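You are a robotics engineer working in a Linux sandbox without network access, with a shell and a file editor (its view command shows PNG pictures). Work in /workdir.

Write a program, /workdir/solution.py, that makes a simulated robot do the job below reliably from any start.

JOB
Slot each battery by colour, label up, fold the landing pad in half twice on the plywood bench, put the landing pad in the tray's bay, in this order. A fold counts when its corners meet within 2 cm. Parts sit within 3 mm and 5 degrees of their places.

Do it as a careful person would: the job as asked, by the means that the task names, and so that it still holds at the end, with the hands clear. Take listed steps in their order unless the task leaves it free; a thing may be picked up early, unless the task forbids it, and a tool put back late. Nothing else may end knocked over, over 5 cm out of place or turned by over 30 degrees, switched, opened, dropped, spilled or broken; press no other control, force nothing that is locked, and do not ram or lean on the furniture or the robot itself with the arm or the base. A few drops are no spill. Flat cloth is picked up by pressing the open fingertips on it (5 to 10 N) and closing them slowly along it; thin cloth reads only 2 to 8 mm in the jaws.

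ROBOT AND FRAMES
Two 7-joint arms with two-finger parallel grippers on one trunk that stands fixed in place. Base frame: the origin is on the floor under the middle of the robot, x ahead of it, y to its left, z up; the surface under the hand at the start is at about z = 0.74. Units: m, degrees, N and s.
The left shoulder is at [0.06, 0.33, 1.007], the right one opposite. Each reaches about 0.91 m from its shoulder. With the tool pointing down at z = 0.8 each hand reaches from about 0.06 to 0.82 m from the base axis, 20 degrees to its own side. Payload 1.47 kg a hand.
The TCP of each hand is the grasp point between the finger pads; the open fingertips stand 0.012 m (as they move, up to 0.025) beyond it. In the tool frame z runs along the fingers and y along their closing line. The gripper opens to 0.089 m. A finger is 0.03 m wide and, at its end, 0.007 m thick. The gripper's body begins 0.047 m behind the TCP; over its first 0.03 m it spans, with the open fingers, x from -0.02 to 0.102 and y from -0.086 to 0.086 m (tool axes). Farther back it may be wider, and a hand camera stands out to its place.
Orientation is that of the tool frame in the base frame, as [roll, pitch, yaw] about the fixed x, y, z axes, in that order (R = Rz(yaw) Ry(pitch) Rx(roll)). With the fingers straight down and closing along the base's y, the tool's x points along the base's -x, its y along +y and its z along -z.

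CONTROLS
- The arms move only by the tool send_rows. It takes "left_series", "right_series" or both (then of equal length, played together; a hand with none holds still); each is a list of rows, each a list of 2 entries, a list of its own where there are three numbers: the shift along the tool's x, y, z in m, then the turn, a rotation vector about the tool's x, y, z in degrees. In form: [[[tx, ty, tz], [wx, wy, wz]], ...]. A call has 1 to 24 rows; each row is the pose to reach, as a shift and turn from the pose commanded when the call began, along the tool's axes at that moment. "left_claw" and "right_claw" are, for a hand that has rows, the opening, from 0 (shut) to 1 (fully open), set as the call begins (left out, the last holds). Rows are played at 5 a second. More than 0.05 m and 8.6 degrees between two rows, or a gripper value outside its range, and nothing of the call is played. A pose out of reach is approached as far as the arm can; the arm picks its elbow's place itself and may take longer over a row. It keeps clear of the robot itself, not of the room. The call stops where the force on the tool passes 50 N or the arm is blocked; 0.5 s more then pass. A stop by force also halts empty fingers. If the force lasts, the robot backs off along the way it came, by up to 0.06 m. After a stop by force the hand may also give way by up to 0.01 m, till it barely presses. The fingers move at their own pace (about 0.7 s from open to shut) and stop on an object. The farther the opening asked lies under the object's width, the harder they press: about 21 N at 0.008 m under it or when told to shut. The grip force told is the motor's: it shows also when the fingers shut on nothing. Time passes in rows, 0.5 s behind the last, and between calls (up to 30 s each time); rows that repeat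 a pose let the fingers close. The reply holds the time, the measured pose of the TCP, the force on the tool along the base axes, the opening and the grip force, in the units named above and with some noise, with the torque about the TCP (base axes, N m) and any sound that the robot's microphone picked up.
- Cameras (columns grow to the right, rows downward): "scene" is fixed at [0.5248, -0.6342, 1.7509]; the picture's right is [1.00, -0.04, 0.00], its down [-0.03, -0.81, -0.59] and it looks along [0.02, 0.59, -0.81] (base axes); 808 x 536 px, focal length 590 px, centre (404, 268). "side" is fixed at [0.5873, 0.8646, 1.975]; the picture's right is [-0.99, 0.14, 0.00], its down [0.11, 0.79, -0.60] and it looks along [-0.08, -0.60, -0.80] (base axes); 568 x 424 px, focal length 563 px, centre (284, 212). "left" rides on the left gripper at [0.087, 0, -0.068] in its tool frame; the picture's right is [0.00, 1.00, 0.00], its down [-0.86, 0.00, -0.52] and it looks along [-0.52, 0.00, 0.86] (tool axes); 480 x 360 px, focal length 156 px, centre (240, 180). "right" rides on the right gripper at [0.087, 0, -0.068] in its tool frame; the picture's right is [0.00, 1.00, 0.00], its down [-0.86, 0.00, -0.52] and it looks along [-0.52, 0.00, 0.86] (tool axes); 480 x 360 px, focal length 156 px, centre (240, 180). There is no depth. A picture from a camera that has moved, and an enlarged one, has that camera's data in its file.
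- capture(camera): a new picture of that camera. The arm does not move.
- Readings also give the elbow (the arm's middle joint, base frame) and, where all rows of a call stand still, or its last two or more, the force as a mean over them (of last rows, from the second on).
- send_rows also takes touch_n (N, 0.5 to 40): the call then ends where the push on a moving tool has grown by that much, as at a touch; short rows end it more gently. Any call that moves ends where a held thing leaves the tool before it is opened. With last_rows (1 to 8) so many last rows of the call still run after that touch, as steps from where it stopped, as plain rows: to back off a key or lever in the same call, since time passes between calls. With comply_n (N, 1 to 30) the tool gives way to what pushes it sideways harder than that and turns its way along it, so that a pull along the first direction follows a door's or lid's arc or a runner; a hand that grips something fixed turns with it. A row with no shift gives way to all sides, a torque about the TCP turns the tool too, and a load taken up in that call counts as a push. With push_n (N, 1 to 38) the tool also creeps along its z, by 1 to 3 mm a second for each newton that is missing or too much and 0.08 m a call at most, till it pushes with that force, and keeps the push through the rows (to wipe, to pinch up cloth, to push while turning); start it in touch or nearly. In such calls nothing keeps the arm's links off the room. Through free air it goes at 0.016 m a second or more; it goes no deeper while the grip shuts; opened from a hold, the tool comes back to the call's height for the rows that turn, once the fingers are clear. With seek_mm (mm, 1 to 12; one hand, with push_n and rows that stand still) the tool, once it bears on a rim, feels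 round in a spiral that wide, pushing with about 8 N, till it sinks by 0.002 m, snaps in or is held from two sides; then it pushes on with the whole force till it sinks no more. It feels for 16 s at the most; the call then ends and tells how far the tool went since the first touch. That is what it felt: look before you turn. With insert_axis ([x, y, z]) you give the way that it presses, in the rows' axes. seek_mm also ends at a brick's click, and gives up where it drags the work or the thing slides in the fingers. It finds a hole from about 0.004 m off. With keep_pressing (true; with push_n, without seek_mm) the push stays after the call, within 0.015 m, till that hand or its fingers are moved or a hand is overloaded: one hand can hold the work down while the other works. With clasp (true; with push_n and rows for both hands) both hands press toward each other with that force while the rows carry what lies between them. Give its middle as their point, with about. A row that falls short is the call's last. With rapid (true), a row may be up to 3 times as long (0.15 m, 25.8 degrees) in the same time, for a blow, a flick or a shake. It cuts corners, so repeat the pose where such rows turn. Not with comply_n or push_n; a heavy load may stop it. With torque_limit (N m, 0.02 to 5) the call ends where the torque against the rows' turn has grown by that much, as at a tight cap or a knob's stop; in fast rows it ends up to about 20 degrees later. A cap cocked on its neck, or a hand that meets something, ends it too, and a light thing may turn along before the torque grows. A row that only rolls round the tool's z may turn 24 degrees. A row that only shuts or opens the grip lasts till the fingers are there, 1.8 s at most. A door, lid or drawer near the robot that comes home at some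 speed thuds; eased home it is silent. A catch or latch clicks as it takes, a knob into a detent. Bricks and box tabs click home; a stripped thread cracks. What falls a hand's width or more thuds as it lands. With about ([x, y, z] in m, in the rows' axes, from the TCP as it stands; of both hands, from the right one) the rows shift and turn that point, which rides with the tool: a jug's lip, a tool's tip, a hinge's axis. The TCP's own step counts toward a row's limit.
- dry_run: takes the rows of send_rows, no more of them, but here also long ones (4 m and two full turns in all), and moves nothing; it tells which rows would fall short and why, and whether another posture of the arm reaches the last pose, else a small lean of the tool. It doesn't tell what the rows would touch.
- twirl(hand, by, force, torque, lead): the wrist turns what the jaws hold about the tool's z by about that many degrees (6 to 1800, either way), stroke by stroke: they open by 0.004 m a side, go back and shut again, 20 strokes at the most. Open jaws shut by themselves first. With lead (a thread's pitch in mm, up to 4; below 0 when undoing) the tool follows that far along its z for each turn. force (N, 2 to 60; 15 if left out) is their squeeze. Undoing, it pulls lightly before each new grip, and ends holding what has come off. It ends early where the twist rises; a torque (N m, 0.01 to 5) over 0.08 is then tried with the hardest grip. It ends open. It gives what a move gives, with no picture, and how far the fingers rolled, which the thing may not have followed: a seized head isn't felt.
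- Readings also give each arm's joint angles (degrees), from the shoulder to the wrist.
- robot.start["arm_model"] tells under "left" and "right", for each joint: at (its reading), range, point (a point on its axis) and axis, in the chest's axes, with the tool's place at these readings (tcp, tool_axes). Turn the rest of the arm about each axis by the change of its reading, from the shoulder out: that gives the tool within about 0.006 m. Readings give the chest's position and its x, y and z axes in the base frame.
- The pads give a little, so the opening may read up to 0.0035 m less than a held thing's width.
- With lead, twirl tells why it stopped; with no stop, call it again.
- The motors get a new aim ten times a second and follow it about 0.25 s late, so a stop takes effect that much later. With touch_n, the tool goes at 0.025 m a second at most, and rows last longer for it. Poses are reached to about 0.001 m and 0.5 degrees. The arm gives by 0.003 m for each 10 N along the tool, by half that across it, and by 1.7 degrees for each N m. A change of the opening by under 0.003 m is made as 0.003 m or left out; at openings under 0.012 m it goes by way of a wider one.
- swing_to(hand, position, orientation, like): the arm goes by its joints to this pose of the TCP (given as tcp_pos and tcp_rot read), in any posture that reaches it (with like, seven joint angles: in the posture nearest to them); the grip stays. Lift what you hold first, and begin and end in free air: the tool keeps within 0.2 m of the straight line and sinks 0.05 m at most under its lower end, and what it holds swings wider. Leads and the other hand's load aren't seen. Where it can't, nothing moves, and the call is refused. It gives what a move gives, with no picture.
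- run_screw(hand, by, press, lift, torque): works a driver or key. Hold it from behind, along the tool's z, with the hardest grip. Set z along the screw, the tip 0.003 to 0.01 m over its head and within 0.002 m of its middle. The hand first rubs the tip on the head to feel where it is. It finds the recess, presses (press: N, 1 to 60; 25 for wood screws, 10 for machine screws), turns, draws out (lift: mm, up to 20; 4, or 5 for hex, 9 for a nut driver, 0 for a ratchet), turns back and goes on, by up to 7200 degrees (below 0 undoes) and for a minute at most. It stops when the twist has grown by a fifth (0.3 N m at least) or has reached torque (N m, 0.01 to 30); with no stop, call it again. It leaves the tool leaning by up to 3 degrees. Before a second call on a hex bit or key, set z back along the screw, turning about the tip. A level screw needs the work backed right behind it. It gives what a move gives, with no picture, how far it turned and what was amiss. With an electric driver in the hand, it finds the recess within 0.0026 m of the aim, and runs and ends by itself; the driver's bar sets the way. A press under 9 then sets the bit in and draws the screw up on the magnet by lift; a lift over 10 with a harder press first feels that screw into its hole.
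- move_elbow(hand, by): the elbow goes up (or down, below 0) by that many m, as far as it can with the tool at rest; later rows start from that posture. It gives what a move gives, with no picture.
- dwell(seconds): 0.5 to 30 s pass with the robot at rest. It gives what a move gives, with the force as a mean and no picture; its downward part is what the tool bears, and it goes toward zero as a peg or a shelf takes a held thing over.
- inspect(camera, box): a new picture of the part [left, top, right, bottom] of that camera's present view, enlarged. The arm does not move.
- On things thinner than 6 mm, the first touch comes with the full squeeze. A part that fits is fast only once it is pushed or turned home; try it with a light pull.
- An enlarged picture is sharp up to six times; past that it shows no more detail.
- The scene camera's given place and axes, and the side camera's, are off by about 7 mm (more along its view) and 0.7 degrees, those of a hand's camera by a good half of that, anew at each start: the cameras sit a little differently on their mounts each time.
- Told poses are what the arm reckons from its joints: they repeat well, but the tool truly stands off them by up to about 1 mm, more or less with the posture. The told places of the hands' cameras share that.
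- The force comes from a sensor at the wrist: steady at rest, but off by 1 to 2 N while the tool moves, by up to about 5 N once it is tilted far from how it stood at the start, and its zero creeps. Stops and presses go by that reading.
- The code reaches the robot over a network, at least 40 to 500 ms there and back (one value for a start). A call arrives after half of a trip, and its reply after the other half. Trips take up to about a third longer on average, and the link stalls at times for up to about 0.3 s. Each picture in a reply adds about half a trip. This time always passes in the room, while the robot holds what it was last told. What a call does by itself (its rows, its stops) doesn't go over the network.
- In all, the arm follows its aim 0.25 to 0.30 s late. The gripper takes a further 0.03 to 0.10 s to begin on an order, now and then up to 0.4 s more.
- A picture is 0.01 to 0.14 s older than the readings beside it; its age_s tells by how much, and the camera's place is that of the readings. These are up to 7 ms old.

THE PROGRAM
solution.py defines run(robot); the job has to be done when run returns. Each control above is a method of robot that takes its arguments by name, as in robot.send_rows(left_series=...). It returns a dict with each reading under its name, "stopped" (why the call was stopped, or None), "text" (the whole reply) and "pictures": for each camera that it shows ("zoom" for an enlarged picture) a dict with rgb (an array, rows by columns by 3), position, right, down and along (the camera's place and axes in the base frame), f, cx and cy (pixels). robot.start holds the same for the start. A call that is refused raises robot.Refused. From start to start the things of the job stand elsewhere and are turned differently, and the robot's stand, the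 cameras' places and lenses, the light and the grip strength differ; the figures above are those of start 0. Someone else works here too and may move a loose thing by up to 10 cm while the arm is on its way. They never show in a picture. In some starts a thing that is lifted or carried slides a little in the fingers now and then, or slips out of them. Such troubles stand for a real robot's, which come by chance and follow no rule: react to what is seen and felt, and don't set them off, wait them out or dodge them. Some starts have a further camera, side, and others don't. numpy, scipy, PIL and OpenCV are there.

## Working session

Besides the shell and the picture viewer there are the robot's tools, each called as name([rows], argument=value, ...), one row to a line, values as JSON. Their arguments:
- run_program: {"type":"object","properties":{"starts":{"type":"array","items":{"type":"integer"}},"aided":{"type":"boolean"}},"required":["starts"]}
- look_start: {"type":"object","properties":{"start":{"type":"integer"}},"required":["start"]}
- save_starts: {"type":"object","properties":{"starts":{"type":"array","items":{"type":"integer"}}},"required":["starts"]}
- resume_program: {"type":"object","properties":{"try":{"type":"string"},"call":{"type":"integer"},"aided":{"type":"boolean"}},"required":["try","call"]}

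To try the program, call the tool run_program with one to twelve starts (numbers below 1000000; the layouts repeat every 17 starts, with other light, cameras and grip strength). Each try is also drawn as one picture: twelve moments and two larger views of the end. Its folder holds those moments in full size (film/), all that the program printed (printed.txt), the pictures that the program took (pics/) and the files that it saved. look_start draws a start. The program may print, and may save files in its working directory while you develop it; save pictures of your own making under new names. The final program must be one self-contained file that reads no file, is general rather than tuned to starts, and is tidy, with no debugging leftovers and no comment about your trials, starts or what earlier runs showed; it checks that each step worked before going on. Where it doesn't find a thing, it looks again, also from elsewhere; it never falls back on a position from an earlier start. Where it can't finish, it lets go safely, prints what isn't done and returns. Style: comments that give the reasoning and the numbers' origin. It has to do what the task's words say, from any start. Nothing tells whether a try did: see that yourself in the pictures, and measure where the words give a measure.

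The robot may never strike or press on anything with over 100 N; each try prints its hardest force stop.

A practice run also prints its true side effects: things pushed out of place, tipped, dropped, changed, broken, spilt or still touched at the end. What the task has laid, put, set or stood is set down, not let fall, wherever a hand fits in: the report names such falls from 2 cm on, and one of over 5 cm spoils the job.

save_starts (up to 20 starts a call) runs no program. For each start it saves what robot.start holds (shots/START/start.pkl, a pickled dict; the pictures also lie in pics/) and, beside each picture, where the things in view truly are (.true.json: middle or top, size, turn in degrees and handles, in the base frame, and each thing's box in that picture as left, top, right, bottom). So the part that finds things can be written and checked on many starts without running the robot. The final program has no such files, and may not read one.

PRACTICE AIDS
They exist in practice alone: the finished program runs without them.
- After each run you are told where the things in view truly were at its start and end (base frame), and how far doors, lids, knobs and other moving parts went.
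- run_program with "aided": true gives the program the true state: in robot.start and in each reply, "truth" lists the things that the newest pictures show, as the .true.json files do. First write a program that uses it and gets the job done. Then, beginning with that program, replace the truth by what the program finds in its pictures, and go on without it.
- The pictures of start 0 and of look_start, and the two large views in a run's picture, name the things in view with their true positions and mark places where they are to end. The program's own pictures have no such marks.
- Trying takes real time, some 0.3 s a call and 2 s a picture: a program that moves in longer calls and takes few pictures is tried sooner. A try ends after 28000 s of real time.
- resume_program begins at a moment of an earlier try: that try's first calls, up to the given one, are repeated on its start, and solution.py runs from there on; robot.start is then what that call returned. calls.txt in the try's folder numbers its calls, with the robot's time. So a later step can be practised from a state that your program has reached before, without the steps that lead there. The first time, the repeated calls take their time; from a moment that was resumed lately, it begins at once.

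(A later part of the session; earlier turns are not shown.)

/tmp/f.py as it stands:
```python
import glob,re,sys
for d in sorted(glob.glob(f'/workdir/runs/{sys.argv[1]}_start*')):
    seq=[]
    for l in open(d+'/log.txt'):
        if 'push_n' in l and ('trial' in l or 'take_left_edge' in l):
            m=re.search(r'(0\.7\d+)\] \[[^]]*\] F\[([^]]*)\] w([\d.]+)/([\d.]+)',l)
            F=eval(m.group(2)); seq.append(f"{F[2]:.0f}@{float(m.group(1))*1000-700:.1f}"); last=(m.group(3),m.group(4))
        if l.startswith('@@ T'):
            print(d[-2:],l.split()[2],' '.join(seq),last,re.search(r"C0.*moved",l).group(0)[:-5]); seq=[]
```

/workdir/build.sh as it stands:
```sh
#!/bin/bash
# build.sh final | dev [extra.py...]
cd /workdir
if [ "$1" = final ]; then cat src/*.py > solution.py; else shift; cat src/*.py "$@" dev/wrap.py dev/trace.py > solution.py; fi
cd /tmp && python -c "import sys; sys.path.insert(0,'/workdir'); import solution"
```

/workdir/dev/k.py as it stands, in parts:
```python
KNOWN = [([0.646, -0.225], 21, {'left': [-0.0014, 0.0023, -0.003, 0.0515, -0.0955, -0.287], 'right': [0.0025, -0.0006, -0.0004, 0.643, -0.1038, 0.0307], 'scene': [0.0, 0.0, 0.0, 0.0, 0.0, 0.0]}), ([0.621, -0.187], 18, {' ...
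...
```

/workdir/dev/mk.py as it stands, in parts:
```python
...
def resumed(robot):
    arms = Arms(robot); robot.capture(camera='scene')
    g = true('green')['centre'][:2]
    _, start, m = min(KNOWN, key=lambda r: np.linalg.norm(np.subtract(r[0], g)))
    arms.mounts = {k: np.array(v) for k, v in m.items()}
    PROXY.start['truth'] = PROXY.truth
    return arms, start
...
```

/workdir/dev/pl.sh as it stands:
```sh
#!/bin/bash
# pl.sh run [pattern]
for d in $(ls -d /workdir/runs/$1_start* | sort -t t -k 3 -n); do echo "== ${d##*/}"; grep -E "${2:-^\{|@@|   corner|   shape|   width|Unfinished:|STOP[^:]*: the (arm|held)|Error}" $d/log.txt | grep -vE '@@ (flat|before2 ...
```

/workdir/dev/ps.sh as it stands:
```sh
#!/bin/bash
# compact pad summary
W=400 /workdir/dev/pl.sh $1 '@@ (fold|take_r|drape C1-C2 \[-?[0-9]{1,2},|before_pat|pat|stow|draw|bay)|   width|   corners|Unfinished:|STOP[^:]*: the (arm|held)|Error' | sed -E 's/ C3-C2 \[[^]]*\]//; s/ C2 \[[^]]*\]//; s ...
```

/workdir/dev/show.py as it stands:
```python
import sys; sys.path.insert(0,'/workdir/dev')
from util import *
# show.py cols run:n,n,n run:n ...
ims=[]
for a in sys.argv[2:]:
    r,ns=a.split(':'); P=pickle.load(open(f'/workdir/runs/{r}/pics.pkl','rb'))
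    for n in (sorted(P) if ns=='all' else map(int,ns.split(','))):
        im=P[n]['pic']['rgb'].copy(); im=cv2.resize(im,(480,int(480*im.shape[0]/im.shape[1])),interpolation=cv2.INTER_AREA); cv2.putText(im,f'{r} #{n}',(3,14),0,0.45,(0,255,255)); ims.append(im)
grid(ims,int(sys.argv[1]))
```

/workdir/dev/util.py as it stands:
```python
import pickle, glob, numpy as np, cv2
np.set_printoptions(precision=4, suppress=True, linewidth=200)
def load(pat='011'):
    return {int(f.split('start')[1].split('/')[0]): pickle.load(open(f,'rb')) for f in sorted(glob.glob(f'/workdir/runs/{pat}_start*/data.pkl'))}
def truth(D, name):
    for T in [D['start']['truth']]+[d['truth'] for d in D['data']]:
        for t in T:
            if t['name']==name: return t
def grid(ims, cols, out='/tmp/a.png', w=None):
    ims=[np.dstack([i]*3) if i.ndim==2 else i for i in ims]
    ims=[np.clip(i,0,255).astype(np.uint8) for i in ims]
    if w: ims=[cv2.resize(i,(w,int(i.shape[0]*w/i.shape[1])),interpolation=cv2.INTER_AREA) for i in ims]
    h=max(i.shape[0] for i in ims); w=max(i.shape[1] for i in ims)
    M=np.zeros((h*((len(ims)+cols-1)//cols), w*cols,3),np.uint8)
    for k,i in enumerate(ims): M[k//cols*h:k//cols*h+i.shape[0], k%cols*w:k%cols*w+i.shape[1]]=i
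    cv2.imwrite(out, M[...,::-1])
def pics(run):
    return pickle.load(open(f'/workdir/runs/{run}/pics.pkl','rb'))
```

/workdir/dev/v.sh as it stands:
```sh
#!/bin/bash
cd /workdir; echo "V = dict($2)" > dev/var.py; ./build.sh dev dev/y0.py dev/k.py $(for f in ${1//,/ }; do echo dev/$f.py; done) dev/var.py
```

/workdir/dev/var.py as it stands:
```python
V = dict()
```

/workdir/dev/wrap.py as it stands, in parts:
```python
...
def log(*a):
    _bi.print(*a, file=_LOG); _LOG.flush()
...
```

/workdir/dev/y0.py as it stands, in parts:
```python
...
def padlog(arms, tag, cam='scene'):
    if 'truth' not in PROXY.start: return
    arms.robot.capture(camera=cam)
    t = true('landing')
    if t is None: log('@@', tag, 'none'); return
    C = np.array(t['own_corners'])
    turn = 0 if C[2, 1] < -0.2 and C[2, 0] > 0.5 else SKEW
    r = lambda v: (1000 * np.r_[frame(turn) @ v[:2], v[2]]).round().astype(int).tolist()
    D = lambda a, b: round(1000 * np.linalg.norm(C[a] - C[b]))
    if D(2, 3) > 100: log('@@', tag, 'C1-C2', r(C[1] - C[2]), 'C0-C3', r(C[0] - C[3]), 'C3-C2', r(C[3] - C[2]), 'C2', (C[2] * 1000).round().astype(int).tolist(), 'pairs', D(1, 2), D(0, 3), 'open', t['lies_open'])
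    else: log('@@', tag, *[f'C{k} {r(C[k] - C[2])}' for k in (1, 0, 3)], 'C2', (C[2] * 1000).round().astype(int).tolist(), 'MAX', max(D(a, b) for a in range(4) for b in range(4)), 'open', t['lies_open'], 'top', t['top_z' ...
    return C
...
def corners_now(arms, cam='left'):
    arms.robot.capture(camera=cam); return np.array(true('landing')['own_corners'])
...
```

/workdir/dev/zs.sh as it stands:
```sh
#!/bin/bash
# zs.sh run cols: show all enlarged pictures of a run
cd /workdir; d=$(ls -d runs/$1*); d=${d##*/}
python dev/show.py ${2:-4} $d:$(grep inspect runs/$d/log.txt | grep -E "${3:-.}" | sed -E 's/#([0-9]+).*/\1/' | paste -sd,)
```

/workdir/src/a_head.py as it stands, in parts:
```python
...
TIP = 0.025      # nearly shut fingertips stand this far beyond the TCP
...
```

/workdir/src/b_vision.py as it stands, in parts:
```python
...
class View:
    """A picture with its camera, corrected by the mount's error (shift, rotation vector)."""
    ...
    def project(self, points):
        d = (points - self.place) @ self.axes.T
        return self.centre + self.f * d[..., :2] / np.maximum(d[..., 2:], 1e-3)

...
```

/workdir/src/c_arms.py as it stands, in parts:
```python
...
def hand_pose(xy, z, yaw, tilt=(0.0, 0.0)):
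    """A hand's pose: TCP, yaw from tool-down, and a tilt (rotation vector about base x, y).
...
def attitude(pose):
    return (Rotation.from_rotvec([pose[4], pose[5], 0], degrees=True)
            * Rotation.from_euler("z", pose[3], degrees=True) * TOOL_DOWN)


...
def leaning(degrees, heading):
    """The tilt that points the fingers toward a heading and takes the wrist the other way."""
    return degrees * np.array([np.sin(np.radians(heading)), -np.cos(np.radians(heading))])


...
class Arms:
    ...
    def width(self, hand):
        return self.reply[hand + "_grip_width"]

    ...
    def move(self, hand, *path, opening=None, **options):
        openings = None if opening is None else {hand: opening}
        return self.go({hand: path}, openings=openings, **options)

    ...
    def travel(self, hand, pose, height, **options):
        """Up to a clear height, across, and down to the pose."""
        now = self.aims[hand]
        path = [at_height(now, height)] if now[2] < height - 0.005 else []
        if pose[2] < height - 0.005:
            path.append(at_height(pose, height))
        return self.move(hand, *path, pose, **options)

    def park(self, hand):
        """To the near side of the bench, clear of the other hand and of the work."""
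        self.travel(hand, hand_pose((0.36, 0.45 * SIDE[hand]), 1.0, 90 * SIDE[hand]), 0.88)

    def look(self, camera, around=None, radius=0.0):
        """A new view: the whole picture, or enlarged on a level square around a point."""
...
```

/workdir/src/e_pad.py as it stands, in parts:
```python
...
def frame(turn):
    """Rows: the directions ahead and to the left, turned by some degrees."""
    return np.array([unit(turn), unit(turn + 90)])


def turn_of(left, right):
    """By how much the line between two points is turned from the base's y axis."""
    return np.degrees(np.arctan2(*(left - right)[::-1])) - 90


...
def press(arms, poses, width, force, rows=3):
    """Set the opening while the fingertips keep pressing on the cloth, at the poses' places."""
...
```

run_program(starts=[18,21,22,23,26,27,31,33], aided=true)

```text
start 18: the program ran to its end; ended at 171 s after 119 calls; force stops 0; side effects: none; picture: runs/051_start18/film.png
truly, at the start (base frame, m): green flight pack middle [0.621, -0.187, 0.756], turned -103.0 degrees; pink flight pack middle [0.532, -0.118, 0.756], turned -58.0 degrees; white flight pack middle [0.527, -0.215, 0.756], turned -88.0 degrees; blue flight pack middle [0.633, -0.062, 0.756], turned -109.0 degrees; landing pad middle [0.607, 0.151, 0.741], its own corners [[0.469, 0.335, 0.741], [0.428, 0.01, 0.741], [0.757, -0.026, 0.741], [0.668, 0.167, 0.741]], 88% lying open; plywood bench top [0.625, -0.325, 0.74], turned -90.0 degrees; tray's bay top [0.714, -0.45, 0.744], turned -90.0 degrees; grey field tray middle [0.67, -0.45, 0.758], turned -90.0 degrees
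truly, at the end (base frame, m): green flight pack middle [0.621, -0.187, 0.756], turned -103.0 degrees; pink flight pack middle [0.532, -0.118, 0.756], turned -58.0 degrees; white flight pack middle [0.527, -0.215, 0.756], turned -88.0 degrees; blue flight pack middle [0.633, -0.062, 0.756], turned -109.0 degrees; landing pad middle [0.396, -0.107, 0.753], its own corners [[0.311, -0.098, 0.741], [0.354, -0.103, 0.765], [0.325, -0.095, 0.76], [0.318, -0.065, 0.741]], 22% lying open; plywood bench top [0.625, -0.325, 0.74], turned -90.0 degrees; tray's bay top [0.714, -0.45, 0.744], turned -90.0 degrees; white lead middle [0.6, 0.535, 0.742]; yellow lead middle [0.6, 0.68, 0.742]
he landing pad doesn't lie as it should after the second fold")
<run_path>.Unfinished: the landing pad doesn't lie as it should after the second fold

start 21: the program ran to its end; ended at 170 s after 119 calls; force stops 0; side effects: none; picture: runs/051_start21/film.png
truly, at the start (base frame, m): green flight pack middle [0.646, -0.225, 0.756], turned -112.0 degrees; pink flight pack middle [0.568, -0.121, 0.756], turned -112.0 degrees; white flight pack middle [0.572, -0.218, 0.756], turned -120.0 degrees; blue flight pack middle [0.651, -0.054, 0.756], turned -75.0 degrees; landing pad middle [0.671, 0.148, 0.741], its own corners [[0.517, 0.318, 0.741], [0.507, -0.009, 0.741], [0.837, -0.014, 0.741], [0.73, 0.169, 0.741]], 88% lying open; plywood bench top [0.625, -0.325, 0.74], turned -90.0 degrees; tray's bay top [0.714, -0.45, 0.744], turned -90.0 degrees; grey field tray middle [0.67, -0.45, 0.758], turned -90.0 degrees
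truly, at the end (base frame, m): green flight pack middle [0.646, -0.225, 0.756], turned -112.0 degrees; pink flight pack middle [0.568, -0.121, 0.756], turned -112.0 degrees; white flight pack middle [0.572, -0.218, 0.756], turned -120.0 degrees; blue flight pack middle [0.651, -0.054, 0.756], turned -75.0 degrees; landing pad middle [0.707, -0.429, 0.752], its own corners [[0.618, -0.503, 0.745], [0.629, -0.499, 0.751], [0.636, -0.498, 0.747], [0.629, -0.505, 0.746]], 23% lying open; plywood bench top [0.625, -0.325, 0.74], turned -90.0 degrees; tray's bay top [0.714, -0.45, 0.744], turned -90.0 degrees; grey field tray middle [0.67, -0.45, 0.758], turned -90.0 degrees; white lead middle [0.6, 0.535, 0.742]; yellow lead middle [0.6, 0.68, 0.742]; white plug middle [0.698, 0.495, 0.746], turned -90.0 degrees; white plug middle [0.698, 0.575, 0.746], turned -90.0 degrees

start 22: the program ran to its end; ended at 240 s after 132 calls; force stops 0; side effects: none; picture: runs/051_start22/film.png
truly, at the start (base frame, m): green flight pack middle [0.632, -0.166, 0.756], turned -82.0 degrees; pink flight pack middle [0.542, -0.04, 0.756], turned -106.0 degrees; white flight pack middle [0.557, -0.144, 0.756], turned -87.0 degrees; blue flight pack middle [0.64, -0.029, 0.756], turned -72.0 degrees; landing pad middle [0.617, 0.171, 0.741], its own corners [[0.452, 0.332, 0.741], [0.462, 0.005, 0.741], [0.792, 0.02, 0.741], [0.674, 0.196, 0.741]], 89% lying open; plywood bench top [0.625, -0.275, 0.74], turned -90.0 degrees; tray's bay top [0.714, -0.4, 0.744], turned -90.0 degrees; grey field tray middle [0.67, -0.4, 0.758], turned -90.0 degrees
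truly, at the end (base frame, m): green flight pack middle [0.632, -0.166, 0.756], turned -82.0 degrees; pink flight pack middle [0.542, -0.04, 0.756], turned -106.0 degrees; white flight pack middle [0.557, -0.144, 0.756], turned -87.0 degrees; blue flight pack middle [0.64, -0.029, 0.756], turned -72.0 degrees; landing pad middle [0.717, -0.381, 0.75], its own corners [[0.627, -0.458, 0.745], [0.636, -0.459, 0.746], [0.648, -0.457, 0.745], [0.681, -0.459, 0.745]], 25% lying open; plywood bench top [0.625, -0.275, 0.74], turned -90.0 degrees; tray's bay top [0.714, -0.4, 0.744], turned -90.0 degrees; grey field tray middle [0.67, -0.4, 0.758], turned -90.0 degrees; white lead middle [0.6, 0.585, 0.742]; white plug middle [0.698, 0.545, 0.746], turned -90.0 degrees; yellow lead middle [0.6, 0.73, 0.742]

start 23: the program ran to its end; ended at 129 s after 87 calls; force stops 0; side effects: none; picture: runs/051_start23/film.png
truly, at the start (base frame, m): green flight pack middle [0.635, -0.203, 0.756], turned -100.0 degrees; pink flight pack middle [0.571, -0.061, 0.756], turned -113.0 degrees; white flight pack middle [0.563, -0.204, 0.756], turned -72.0 degrees; blue flight pack middle [0.666, -0.069, 0.756], turned -88.0 degrees; landing pad middle [0.719, 0.181, 0.741], its own corners [[0.604, 0.38, 0.741], [0.525, 0.063, 0.741], [0.847, -0.012, 0.741], [0.782, 0.19, 0.741]], 89% lying open; plywood bench top [0.625, -0.325, 0.74], turned -90.0 degrees; tray's bay top [0.714, -0.45, 0.744], turned -90.0 degrees; grey field tray middle [0.67, -0.45, 0.758], turned -90.0 degrees
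truly, at the end (base frame, m): green flight pack middle [0.635, -0.203, 0.756], turned -100.0 degrees; pink flight pack middle [0.571, -0.061, 0.756], turned -113.0 degrees; white flight pack middle [0.563, -0.204, 0.756], turned -72.0 degrees; blue flight pack middle [0.666, -0.069, 0.756], turned -88.0 degrees; landing pad middle [0.405, 0.025, 0.745], its own corners [[0.299, 0.052, 0.741], [0.311, -0.013, 0.757], [0.328, -0.026, 0.745], [0.308, -0.007, 0.741]], 28% lying open; plywood bench top [0.625, -0.325, 0.74], turned -90.0 degrees; tray's bay top [0.714, -0.45, 0.744], turned -90.0 degrees
he landing pad doesn't lie as it should after the second fold")
<run_path>.Unfinished: the landing pad doesn't lie as it should after the second fold

start 26: the program ran to its end; ended at 144 s after 87 calls; force stops 0; side effects: none; picture: runs/051_start26/film.png
truly, at the start (base frame, m): green flight pack middle [0.628, -0.166, 0.756], turned -98.0 degrees; pink flight pack middle [0.574, -0.06, 0.756], turned -69.0 degrees; white flight pack middle [0.532, -0.152, 0.756], turned -82.0 degrees; blue flight pack middle [0.639, -0.023, 0.756], turned -81.0 degrees; landing pad middle [0.697, 0.206, 0.741], its own corners [[0.58, 0.405, 0.741], [0.503, 0.086, 0.741], [0.825, 0.014, 0.741], [0.759, 0.216, 0.741]], 88% lying open; plywood bench top [0.625, -0.275, 0.74], turned -90.0 degrees; tray's bay top [0.714, -0.4, 0.744], turned -90.0 degrees; grey field tray middle [0.67, -0.4, 0.758], turned -90.0 degrees
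truly, at the end (base frame, m): green flight pack middle [0.628, -0.166, 0.756], turned -98.0 degrees; pink flight pack middle [0.574, -0.06, 0.756], turned -69.0 degrees; white flight pack middle [0.532, -0.152, 0.756], turned -82.0 degrees; blue flight pack middle [0.639, -0.023, 0.756], turned -81.0 degrees; landing pad middle [0.421, 0.006, 0.746], its own corners [[0.319, 0.035, 0.741], [0.326, -0.027, 0.742], [0.335, -0.034, 0.741], [0.322, -0.024, 0.741]], 27% lying open; plywood bench top [0.625, -0.275, 0.74], turned -90.0 degrees; tray's bay top [0.714, -0.4, 0.744], turned -90.0 degrees; white lead middle [0.6, 0.585, 0.742]; white plug middle [0.698, 0.545, 0.746], turned -90.0 degrees; yellow lead middle [0.6, 0.73, 0.742]
he landing pad doesn't lie as it should after the second fold")
<run_path>.Unfinished: the landing pad doesn't lie as it should after the second fold

start 27: the program ran to its end; ended at 197 s after 134 calls; force stops 0; side effects: none; picture: runs/051_start27/film.png
truly, at the start (base frame, m): green flight pack middle [0.656, -0.137, 0.756], turned -112.0 degrees; pink flight pack middle [0.53, -0.078, 0.756], turned -102.0 degrees; white flight pack middle [0.553, -0.178, 0.756], turned -111.0 degrees; blue flight pack middle [0.66, -0.048, 0.756], turned -76.0 degrees; landing pad middle [0.682, 0.2, 0.741], its own corners [[0.487, 0.322, 0.741], [0.566, 0.004, 0.741], [0.885, 0.089, 0.741], [0.733, 0.237, 0.741]], 89% lying open; plywood bench top [0.625, -0.275, 0.74], turned -90.0 degrees; tray's bay top [0.714, -0.4, 0.744], turned -90.0 degrees; grey field tray middle [0.67, -0.4, 0.758], turned -90.0 degrees
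truly, at the end (base frame, m): green flight pack middle [0.656, -0.137, 0.756], turned -112.0 degrees; pink flight pack middle [0.53, -0.078, 0.756], turned -102.0 degrees; white flight pack middle [0.553, -0.178, 0.756], turned -111.0 degrees; blue flight pack middle [0.66, -0.048, 0.756], turned -76.0 degrees; landing pad middle [0.718, -0.391, 0.751], its own corners [[0.659, -0.488, 0.745], [0.659, -0.464, 0.749], [0.655, -0.472, 0.746], [0.673, -0.492, 0.749]], 23% lying open; plywood bench top [0.625, -0.275, 0.74], turned -90.0 degrees; tray's bay top [0.714, -0.4, 0.744], turned -90.0 degrees; grey field tray middle [0.67, -0.4, 0.758], turned -90.0 degrees; white lead middle [0.6, 0.585, 0.742]; white plug middle [0.698, 0.545, 0.746], turned -90.0 degrees; yellow lead middle [0.6, 0.73, 0.742]

start 31: the program ran to its end; ended at 133 s after 87 calls; force stops 0; side effects: none; picture: runs/051_start31/film.png
truly, at the start (base frame, m): green flight pack middle [0.667, -0.139, 0.756], turned -65.0 degrees; pink flight pack middle [0.577, -0.002, 0.756], turned -84.0 degrees; white flight pack middle [0.567, -0.124, 0.756], turned -118.0 degrees; blue flight pack middle [0.652, -0.018, 0.756], turned -95.0 degrees; landing pad middle [0.6, 0.225, 0.741], its own corners [[0.468, 0.414, 0.741], [0.416, 0.091, 0.741], [0.743, 0.043, 0.741], [0.661, 0.239, 0.741]], 88% lying open; plywood bench top [0.625, -0.275, 0.74], turned -90.0 degrees; tray's bay top [0.714, -0.4, 0.744], turned -90.0 degrees; grey field tray middle [0.67, -0.4, 0.758], turned -90.0 degrees
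truly, at the end (base frame, m): green flight pack middle [0.667, -0.139, 0.756], turned -65.0 degrees; pink flight pack middle [0.577, -0.002, 0.756], turned -84.0 degrees; white flight pack middle [0.567, -0.124, 0.756], turned -118.0 degrees; blue flight pack middle [0.652, -0.018, 0.756], turned -95.0 degrees; landing pad middle [0.401, 0.008, 0.745], its own corners [[0.287, -0.013, 0.741], [0.292, -0.002, 0.746], [0.299, -0.003, 0.742], [0.318, -0.062, 0.743]], 27% lying open; plywood bench top [0.625, -0.275, 0.74], turned -90.0 degrees; tray's bay top [0.714, -0.4, 0.744], turned -90.0 degrees; white lead middle [0.6, 0.585, 0.742]; white plug middle [0.698, 0.545, 0.746], turned -90.0 degrees
he landing pad doesn't lie as it should after the second fold")
<run_path>.Unfinished: the landing pad doesn't lie as it should after the second fold

start 33: the program ran to its end; ended at 160 s after 102 calls; force stops 0; side effects: none; picture: runs/051_start33/film.png
truly, at the start (base frame, m): green flight pack middle [0.624, -0.235, 0.756], turned -59.0 degrees; pink flight pack middle [0.532, -0.066, 0.756], turned -104.0 degrees; white flight pack middle [0.52, -0.178, 0.756], turned -109.0 degrees; blue flight pack middle [0.669, -0.097, 0.756], turned -101.0 degrees; landing pad middle [0.601, 0.171, 0.741], its own corners [[0.435, 0.331, 0.741], [0.447, 0.003, 0.741], [0.777, 0.021, 0.741], [0.658, 0.197, 0.741]], 88% lying open; plywood bench top [0.625, -0.325, 0.74], turned -90.0 degrees; tray's bay top [0.714, -0.45, 0.744], turned -90.0 degrees; grey field tray middle [0.67, -0.45, 0.758], turned -90.0 degrees
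truly, at the end (base frame, m): green flight pack middle [0.624, -0.235, 0.756], turned -59.0 degrees; pink flight pack middle [0.532, -0.066, 0.756], turned -104.0 degrees; white flight pack middle [0.52, -0.178, 0.756], turned -109.0 degrees; blue flight pack middle [0.669, -0.097, 0.756], turned -101.0 degrees; landing pad middle [0.715, -0.433, 0.75], its own corners [[0.62, -0.507, 0.749], [0.637, -0.51, 0.745], [0.644, -0.509, 0.745], [0.665, -0.528, 0.745]], 25% lying open; plywood bench top [0.625, -0.325, 0.74], turned -90.0 degrees; tray's bay top [0.714, -0.45, 0.744], turned -90.0 degrees; grey field tray middle [0.67, -0.45, 0.758], turned -90.0 degrees; white lead middle [0.6, 0.535, 0.742]; yellow lead middle [0.6, 0.68, 0.742]; white plug middle [0.698, 0.495, 0.746], turned -90.0 degrees; white plug middle [0.698, 0.575, 0.746], turned -90.0 degrees
```

```bash
cd /workdir && dev/ps.sh 051
```

```text
051_start18 | w .36 .48 | hem 332 -26.0 | w .48 .48 | hem 325 -30.5 | F1 R [12,8,8] L [8,-2,0] | w .6 .2 | w left_behind True .2 | w .48 | T R [23,0,-7] L [21,9,0] | drape R [23,0,-7] L [13,-34,-17] | F2 C1 [29,8,5] C0 [-11,-10,-19] C3 [-21,22,-19] MAX 58 top 0.783 | <run_path>.Unfinished: the landing pad doesnt lie as it should after the second fold 
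051_start21 | w .51 .39 | hem 330 -29.4 | F1 R [-9,9,0] L [-2,-2,6] | w .39 .39 | w left_behind True .2 | w .23 | T R [-12,0,23] L [-9,-7,0] | drape R [-12,0,23] L [-13,5,-1] | F2 C1 [-6,-4,21] C0 [-14,-9,-3] C3 [-1,-14,-3] MAX 26 top 0.771 | w .47 | before_pat C1 [-7,0,6] C0 [-18,-5,-2] C3 [-7,-7,-1] MAX 19 top 0.785 | pat C1 [-7,-1,4] C0 [-18,-5,-2] C3 [-7,-7,-1] MAX 19 top 0.785 
051_start22 | w .24 .32 | hem 331 -30.2 | F1 R [-9,8,0] L [-2,-1,5] | w .24 .35 | w left_behind True .24 | w .24 | w left_behind True .24 | w .29 | T R [-16,8,11] L [-21,-14,0] | drape R [-17,7,12] L [-40,21,0] | F2 C1 [-13,3,1] C0 [-16,-12,-1] C3 [22,-31,-1] MAX 49 top 0.772 | w .61 | before_pat C1 [-13,-1,0] C0 [-21,-2,-1] C3 [33,-3,-1] MAX 54 top 0.779 | pat C1 [-12,-2,1] C0 [-21,-1,0] C3 [33,-2,0] MAX 54 top 0.778 
051_start23 | w .48 .2 | hem 328 -29.6 | F1 R [-10,7,0] L [0,-1,5] | w .37 .24 | w left_behind True .24 | w .27 | T R [-18,9,22] L [-21,-16,1] | drape R [-16,10,22] L [-36,47,0] | F2 C1 [-21,3,12] C0 [-64,53,-4] C3 [-27,6,-4] MAX 83 top 0.768 | <run_path>.Unfinished: the landing pad doesnt lie as it should after the second fold 
051_start26 | w .4 .28 | hem 326 -26.8 | F1 R [-10,8,0] L [-2,0,4] | w .28 .52 | w left_behind True .24 | w .28 | T R [-17,5,18] L [-15,-12,2] | drape R [-18,3,19] L [-32,53,0] | F2 C1 [-11,2,1] C0 [-48,52,0] C3 [-16,2,0] MAX 71 top 0.768 | <run_path>.Unfinished: the landing pad doesnt lie as it should after the second fold 
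051_start27 | w .27 .31 | hem 330 -29.4 | F1 R [-7,9,0] L [-3,-3,5] | w .27 .37 | w left_behind True .24 | w 0.0105 | T R [-1,3,7] L [-11,-9,0] | drape R [-2,1,8] L [-19,11,3] | F2 C1 [1,-3,16] C0 [-10,-10,0] C3 [9,-22,-1] MAX 27 top 0.774 | w 0.0109 | before_pat C1 [3,3,5] C0 [5,-15,-1] C3 [19,-20,2] MAX 28 top 0.779 | pat C1 [4,8,3] C0 [4,-16,-1] C3 [18,-20,3] MAX 31 top 0.779 
051_start31 | w .44 .32 | hem 330 -28.5 | F1 R [-6,6,0] L [-3,-3,5] | w .24 .44 | w left_behind True .24 | w .32 | T R [-7,0,3] L [-14,-12,0] | drape R [-8,0,4] L [-50,27,1] | F2 C1 [-7,-3,4] C0 [-5,-15,-1] C3 [46,-42,1] MAX 65 top 0.774 | <run_path>.Unfinished: the landing pad doesnt lie as it should after the second fold 
051_start33 | w .35 .28 | hem 331 -29.6 | F1 R [-7,5,0] L [-3,-2,5] | w .38 .38 | T R [-9,0,2] L [-9,-10,5] | drape R [-9,2,2] L [-43,26,5] | F2 C1 [-9,-3,1] C0 [-16,-9,1] C3 [28,-34,-1] MAX 50 top 0.769 | w .73 | before_pat C1 [-6,-1,0] C0 [-24,0,4] C3 [21,-22,0] MAX 50 top 0.775 | pat C1 [-7,-1,0] C0 [-24,2,4] C3 [21,-19,0] MAX 50 top 0.775 
```

```bash
cd /workdir && grep -E "take_right_end" runs/051_start31/log.txt | head -1 | cut -c1-60; cat > dev/a5.py <<'E'
W2, OUT1, TILT, FORCE, SWEEP, GROW, STEPS = 0.04, 0.005, 3, 7, 0, 0, (0.034, 0.028, 0.021, 0.014, 0)
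def tips(arms, hand='left'):
    p = arms.pose(hand)
    arms.look(hand, p[:3] + attitude(p).apply([0.015, 0, 0.021]), 0.022)
def DEV(robot):
    globals().update(V)
    arms, start = resumed(robot)
    arms.park('right')
    C = corners_now(arms); turn = turn_of(C[3, :2], C[2, :2]); x, y = frame(turn)
    c = min(C[1, :2] @ y, C[2, :2] @ y) * y + C[2, :2] @ x * x
    def at(w, z):
        tilt = np.degrees(np.arcsin(GROW / (max(w, 0.014) + 0.007))) if GROW else TILT
        pose = hand_pose(c + 0.014 * x + (W2 / 2 - OUT1 + SWEEP * (W2 - w) / 2) * y, z, turn, leaning(tilt, turn + 90))
        pose[:2] -= attitude(pose).apply([0, 0, TIP])[:2]
        return pose
    arms.travel('left', at(W2, 0.8), 0.84, opening=W2); arms.move('left', at(W2, 0.77), step=0.02)
    press(arms, {'left': at(W2, 0)}, W2, FORCE); tips(arms)
    for w in STEPS:
        press(arms, {'left': at(w, 0)}, w, FORCE, rows=3 if w == 0 else 1); tips(arms)
        log('@@', w, arms.width('left'), arms.pose('left')[2], arms.reply['left_ft_force'], np.round(frame(turn) @ arms.reply['left_wrist_torque'][:2], 3))
    arms.move('left', at(0, 0.8) + np.r_[0.01 * y, 0, 0, 0, 0], step=0.015); padlog(arms, 'lifted')
E
dev/v.sh a5 ""
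```

```text
#34 56.7  [take_right_end<fold_to_right] {} r: [0.5379, -0.1
```

resume_program(try="051_start31", call=32, aided=true)

```text
start 31: the program ran to its end; ended at 80 s after 26 calls; force stops 0; side effects: landing pad is still touched; picture: runs/052_start31/film.png
truly, at the start (base frame, m): green flight pack middle [0.667, -0.139, 0.756], turned -65.0 degrees; pink flight pack middle [0.577, -0.002, 0.756], turned -84.0 degrees; white flight pack middle [0.567, -0.124, 0.756], turned -118.0 degrees; blue flight pack middle [0.652, -0.018, 0.756], turned -95.0 degrees; landing pad middle [0.6, 0.225, 0.741], its own corners [[0.468, 0.414, 0.741], [0.416, 0.091, 0.741], [0.743, 0.043, 0.741], [0.661, 0.239, 0.741]], 88% lying open; plywood bench top [0.625, -0.275, 0.74], turned -90.0 degrees; tray's bay top [0.714, -0.4, 0.744], turned -90.0 degrees; grey field tray middle [0.67, -0.4, 0.758], turned -90.0 degrees
truly, at the end (base frame, m): green flight pack middle [0.667, -0.139, 0.756], turned -65.0 degrees; pink flight pack middle [0.577, -0.002, 0.756], turned -84.0 degrees; white flight pack middle [0.567, -0.124, 0.756], turned -118.0 degrees; blue flight pack middle [0.652, -0.018, 0.756], turned -95.0 degrees; landing pad middle [0.409, 0.044, 0.744], its own corners [[0.417, 0.227, 0.741], [0.277, -0.032, 0.773], [0.27, -0.06, 0.741], [0.425, 0.228, 0.741]], 50% lying open; plywood bench top [0.625, -0.275, 0.74], turned -90.0 degrees; tray's bay top [0.714, -0.4, 0.744], turned -90.0 degrees; grey field tray middle [0.67, -0.4, 0.758], turned -90.0 degrees
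```

```bash
cd /workdir && W=130 dev/pl.sh 052; dev/zs.sh 052 3 'tips'
```

```text
== 052_start31
@@ 0.034 0.0344 0.7657 [-2.7,-0.7,6.1] [-0.122  0.012]
@@ 0.028 0.028 0.766 [-1.3,0.5,6.1] [-0.13   0.007]
@@ 0.021 0.0204 0.7661 [-1.0,0.6,8.6] [0.009 0.005]
@@ 0.014 0.0136 0.766 [0.9,1.2,6.7] [ 0.09  -0.018]
@@ 0 0.0036 0.7662 [-0.5,1.9,8.7] [0.048 0.016]
@@ lifted C1-C2 [-8,28,32] C0-C3 [-6,-5,0] C3-C2 [-10,327,0] C2 [270,-60,741] pairs 43 8 open 0.5
```

View /tmp/a.png

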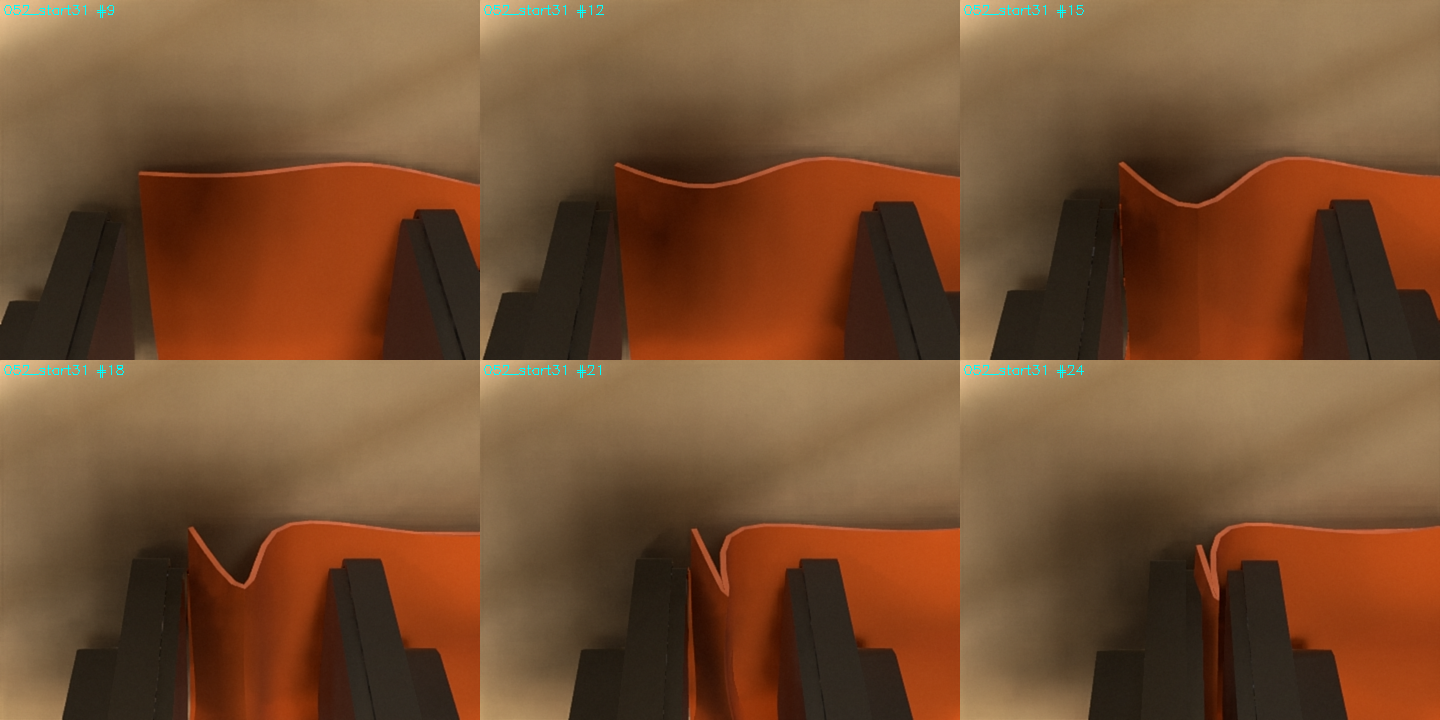

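```bash
cd /workdir && cat > dev/ov.py <<'E'
import sys; sys.path.insert(0,'/workdir/dev')
from util import *
exec(open('/workdir/src/a_head.py').read()+open('/workdir/src/b_vision.py').read())
exec(open('/workdir/dev/k.py').read().split('\n')[0])
ims=[]
for a in sys.argv[2:]:
    run,ns=a.split(':'); P=pics(run); st=int(run.split('start')[1])
    M=[m for _,s,m in KNOWN if s==st]
    for n in map(int,ns.split(',')):
        v=View(P[n]['pic'],np.array(M[0][P[n]['cam']]) if M else np.zeros(6),np.ones(3)); im=P[n]['pic']['rgb'].copy()
        T=[t for k in (n,n-1) if k in P for t in P[k]['truth'] if t['name'].startswith('landing')]
        C=np.array(T[0]['own_corners']); print(n,C[1],C[2])
        for k,p in enumerate(v.project(C)):
            if abs(p).max()<2000: cv2.circle(im,tuple(int(q) for q in p),4,(0,255,255),1); cv2.putText(im,str(k),(int(p[0])+5,int(p[1])),0,0.5,(0,255,255))
        ims.append(im)
grid(ims,int(sys.argv[1]),w=400)
E
python dev/ov.py 4 052_start31:3,9,15,24 && head -8 runs/052_start31/log.txt | cut -c1-200
```

```text
3 [ 0.268 -0.05   0.741] [ 0.27  -0.058  0.741]
9 [ 0.262 -0.056  0.742] [ 0.269 -0.058  0.741]
15 [ 0.265 -0.054  0.741] [ 0.271 -0.058  0.74 ]
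24 [ 0.273 -0.043  0.743] [ 0.28  -0.048  0.74 ]
#1 capture {'camera': 'scene'} [resumed<DEV]
#2 56.7  [park<DEV] {} r: [0.3606, -0.4501, 1.0005] [-179.8, -0.3, 90.0] F[-0.1, 0.3, 0.0] w0.0352/0.0  
#3 capture {'camera': 'left'} [corners_now<DEV]
#4 62.5  [DEV] {'left_claw': 0.45} l: [0.3446, 0.0345, 0.8432] [-179.9, 1.9, -106.3] F[-0.4, 0.3, -0.2] w0.04/0.0  
#5 66.4  [DEV] {'left_claw': 0.45} l: [0.2889, -0.0525, 0.7985] [176.8, 0.0, 150.4] F[0.1, 0.2, 0.4] w0.04/0.1  
#6 67.7  [DEV] {} l: [0.2881, -0.052, 0.7688] [176.8, -0.1, 150.4] F[-0.4, 0.1, 0.0] w0.04/0.0  
#7 69.0  [press<DEV] {'push_n': 7, 'left_claw': 0.45} l: [0.2879, -0.054, 0.7646] [177.0, 0.1, 150.3] F[-2.4, 1.1, 8.0] w0.0408/1.6  
#8 capture {'camera': 'left'} [look<tips<DEV]
```

```bash
cd /workdir && ls && ls src dev && wc -l src/*.py && cat build.sh dev/v.sh
```

```text
build.sh
dev
log.txt
pics
runs
shots
solution.py
src
start0
dev:
a1.py
a2.py
a3.py
a4.py
a5.py
base.py
e1.py
e2.py
e3.py
e4.py
e5.py
e6.py
e7.py
e_pad_onehand.txt
k.py
last.py
lay.py
mk.py
mont.py
ov.py
p0.py
pl.sh
ps.sh
show.py
trace.py
util.py
v.sh
v0.py
var.py
wrap.py
x1.py
x2.py
x3.py
x4.py
y0.py
y1.py
y2.py
y3.py
y4.py
y5.py
y6.py
y7.py
y8.py
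y8d.py
y9.py
z1.py
z2.py
z3.py
z4.py
z5.py
zs.sh

src:
a_head.py
b_vision.py
c_arms.py
d_packs.py
e_pad.py
f_main.py
   41 src/a_head.py
  230 src/b_vision.py
  178 src/c_arms.py
  294 src/d_packs.py
  457 src/e_pad.py
   12 src/f_main.py
 1212 total
#!/bin/bash
# build.sh final | dev [extra.py...]
cd /workdir
if [ "$1" = final ]; then cat src/*.py > solution.py; else shift; cat src/*.py "$@" dev/wrap.py dev/trace.py > solution.py; fi
cd /tmp && python -c "import sys; sys.path.insert(0,'/workdir'); import solution"
#!/bin/bash
cd /workdir; echo "V = dict($2)" > dev/var.py; ./build.sh dev dev/y0.py dev/k.py $(for f in ${1//,/ }; do echo dev/$f.py; done) dev/var.py
```

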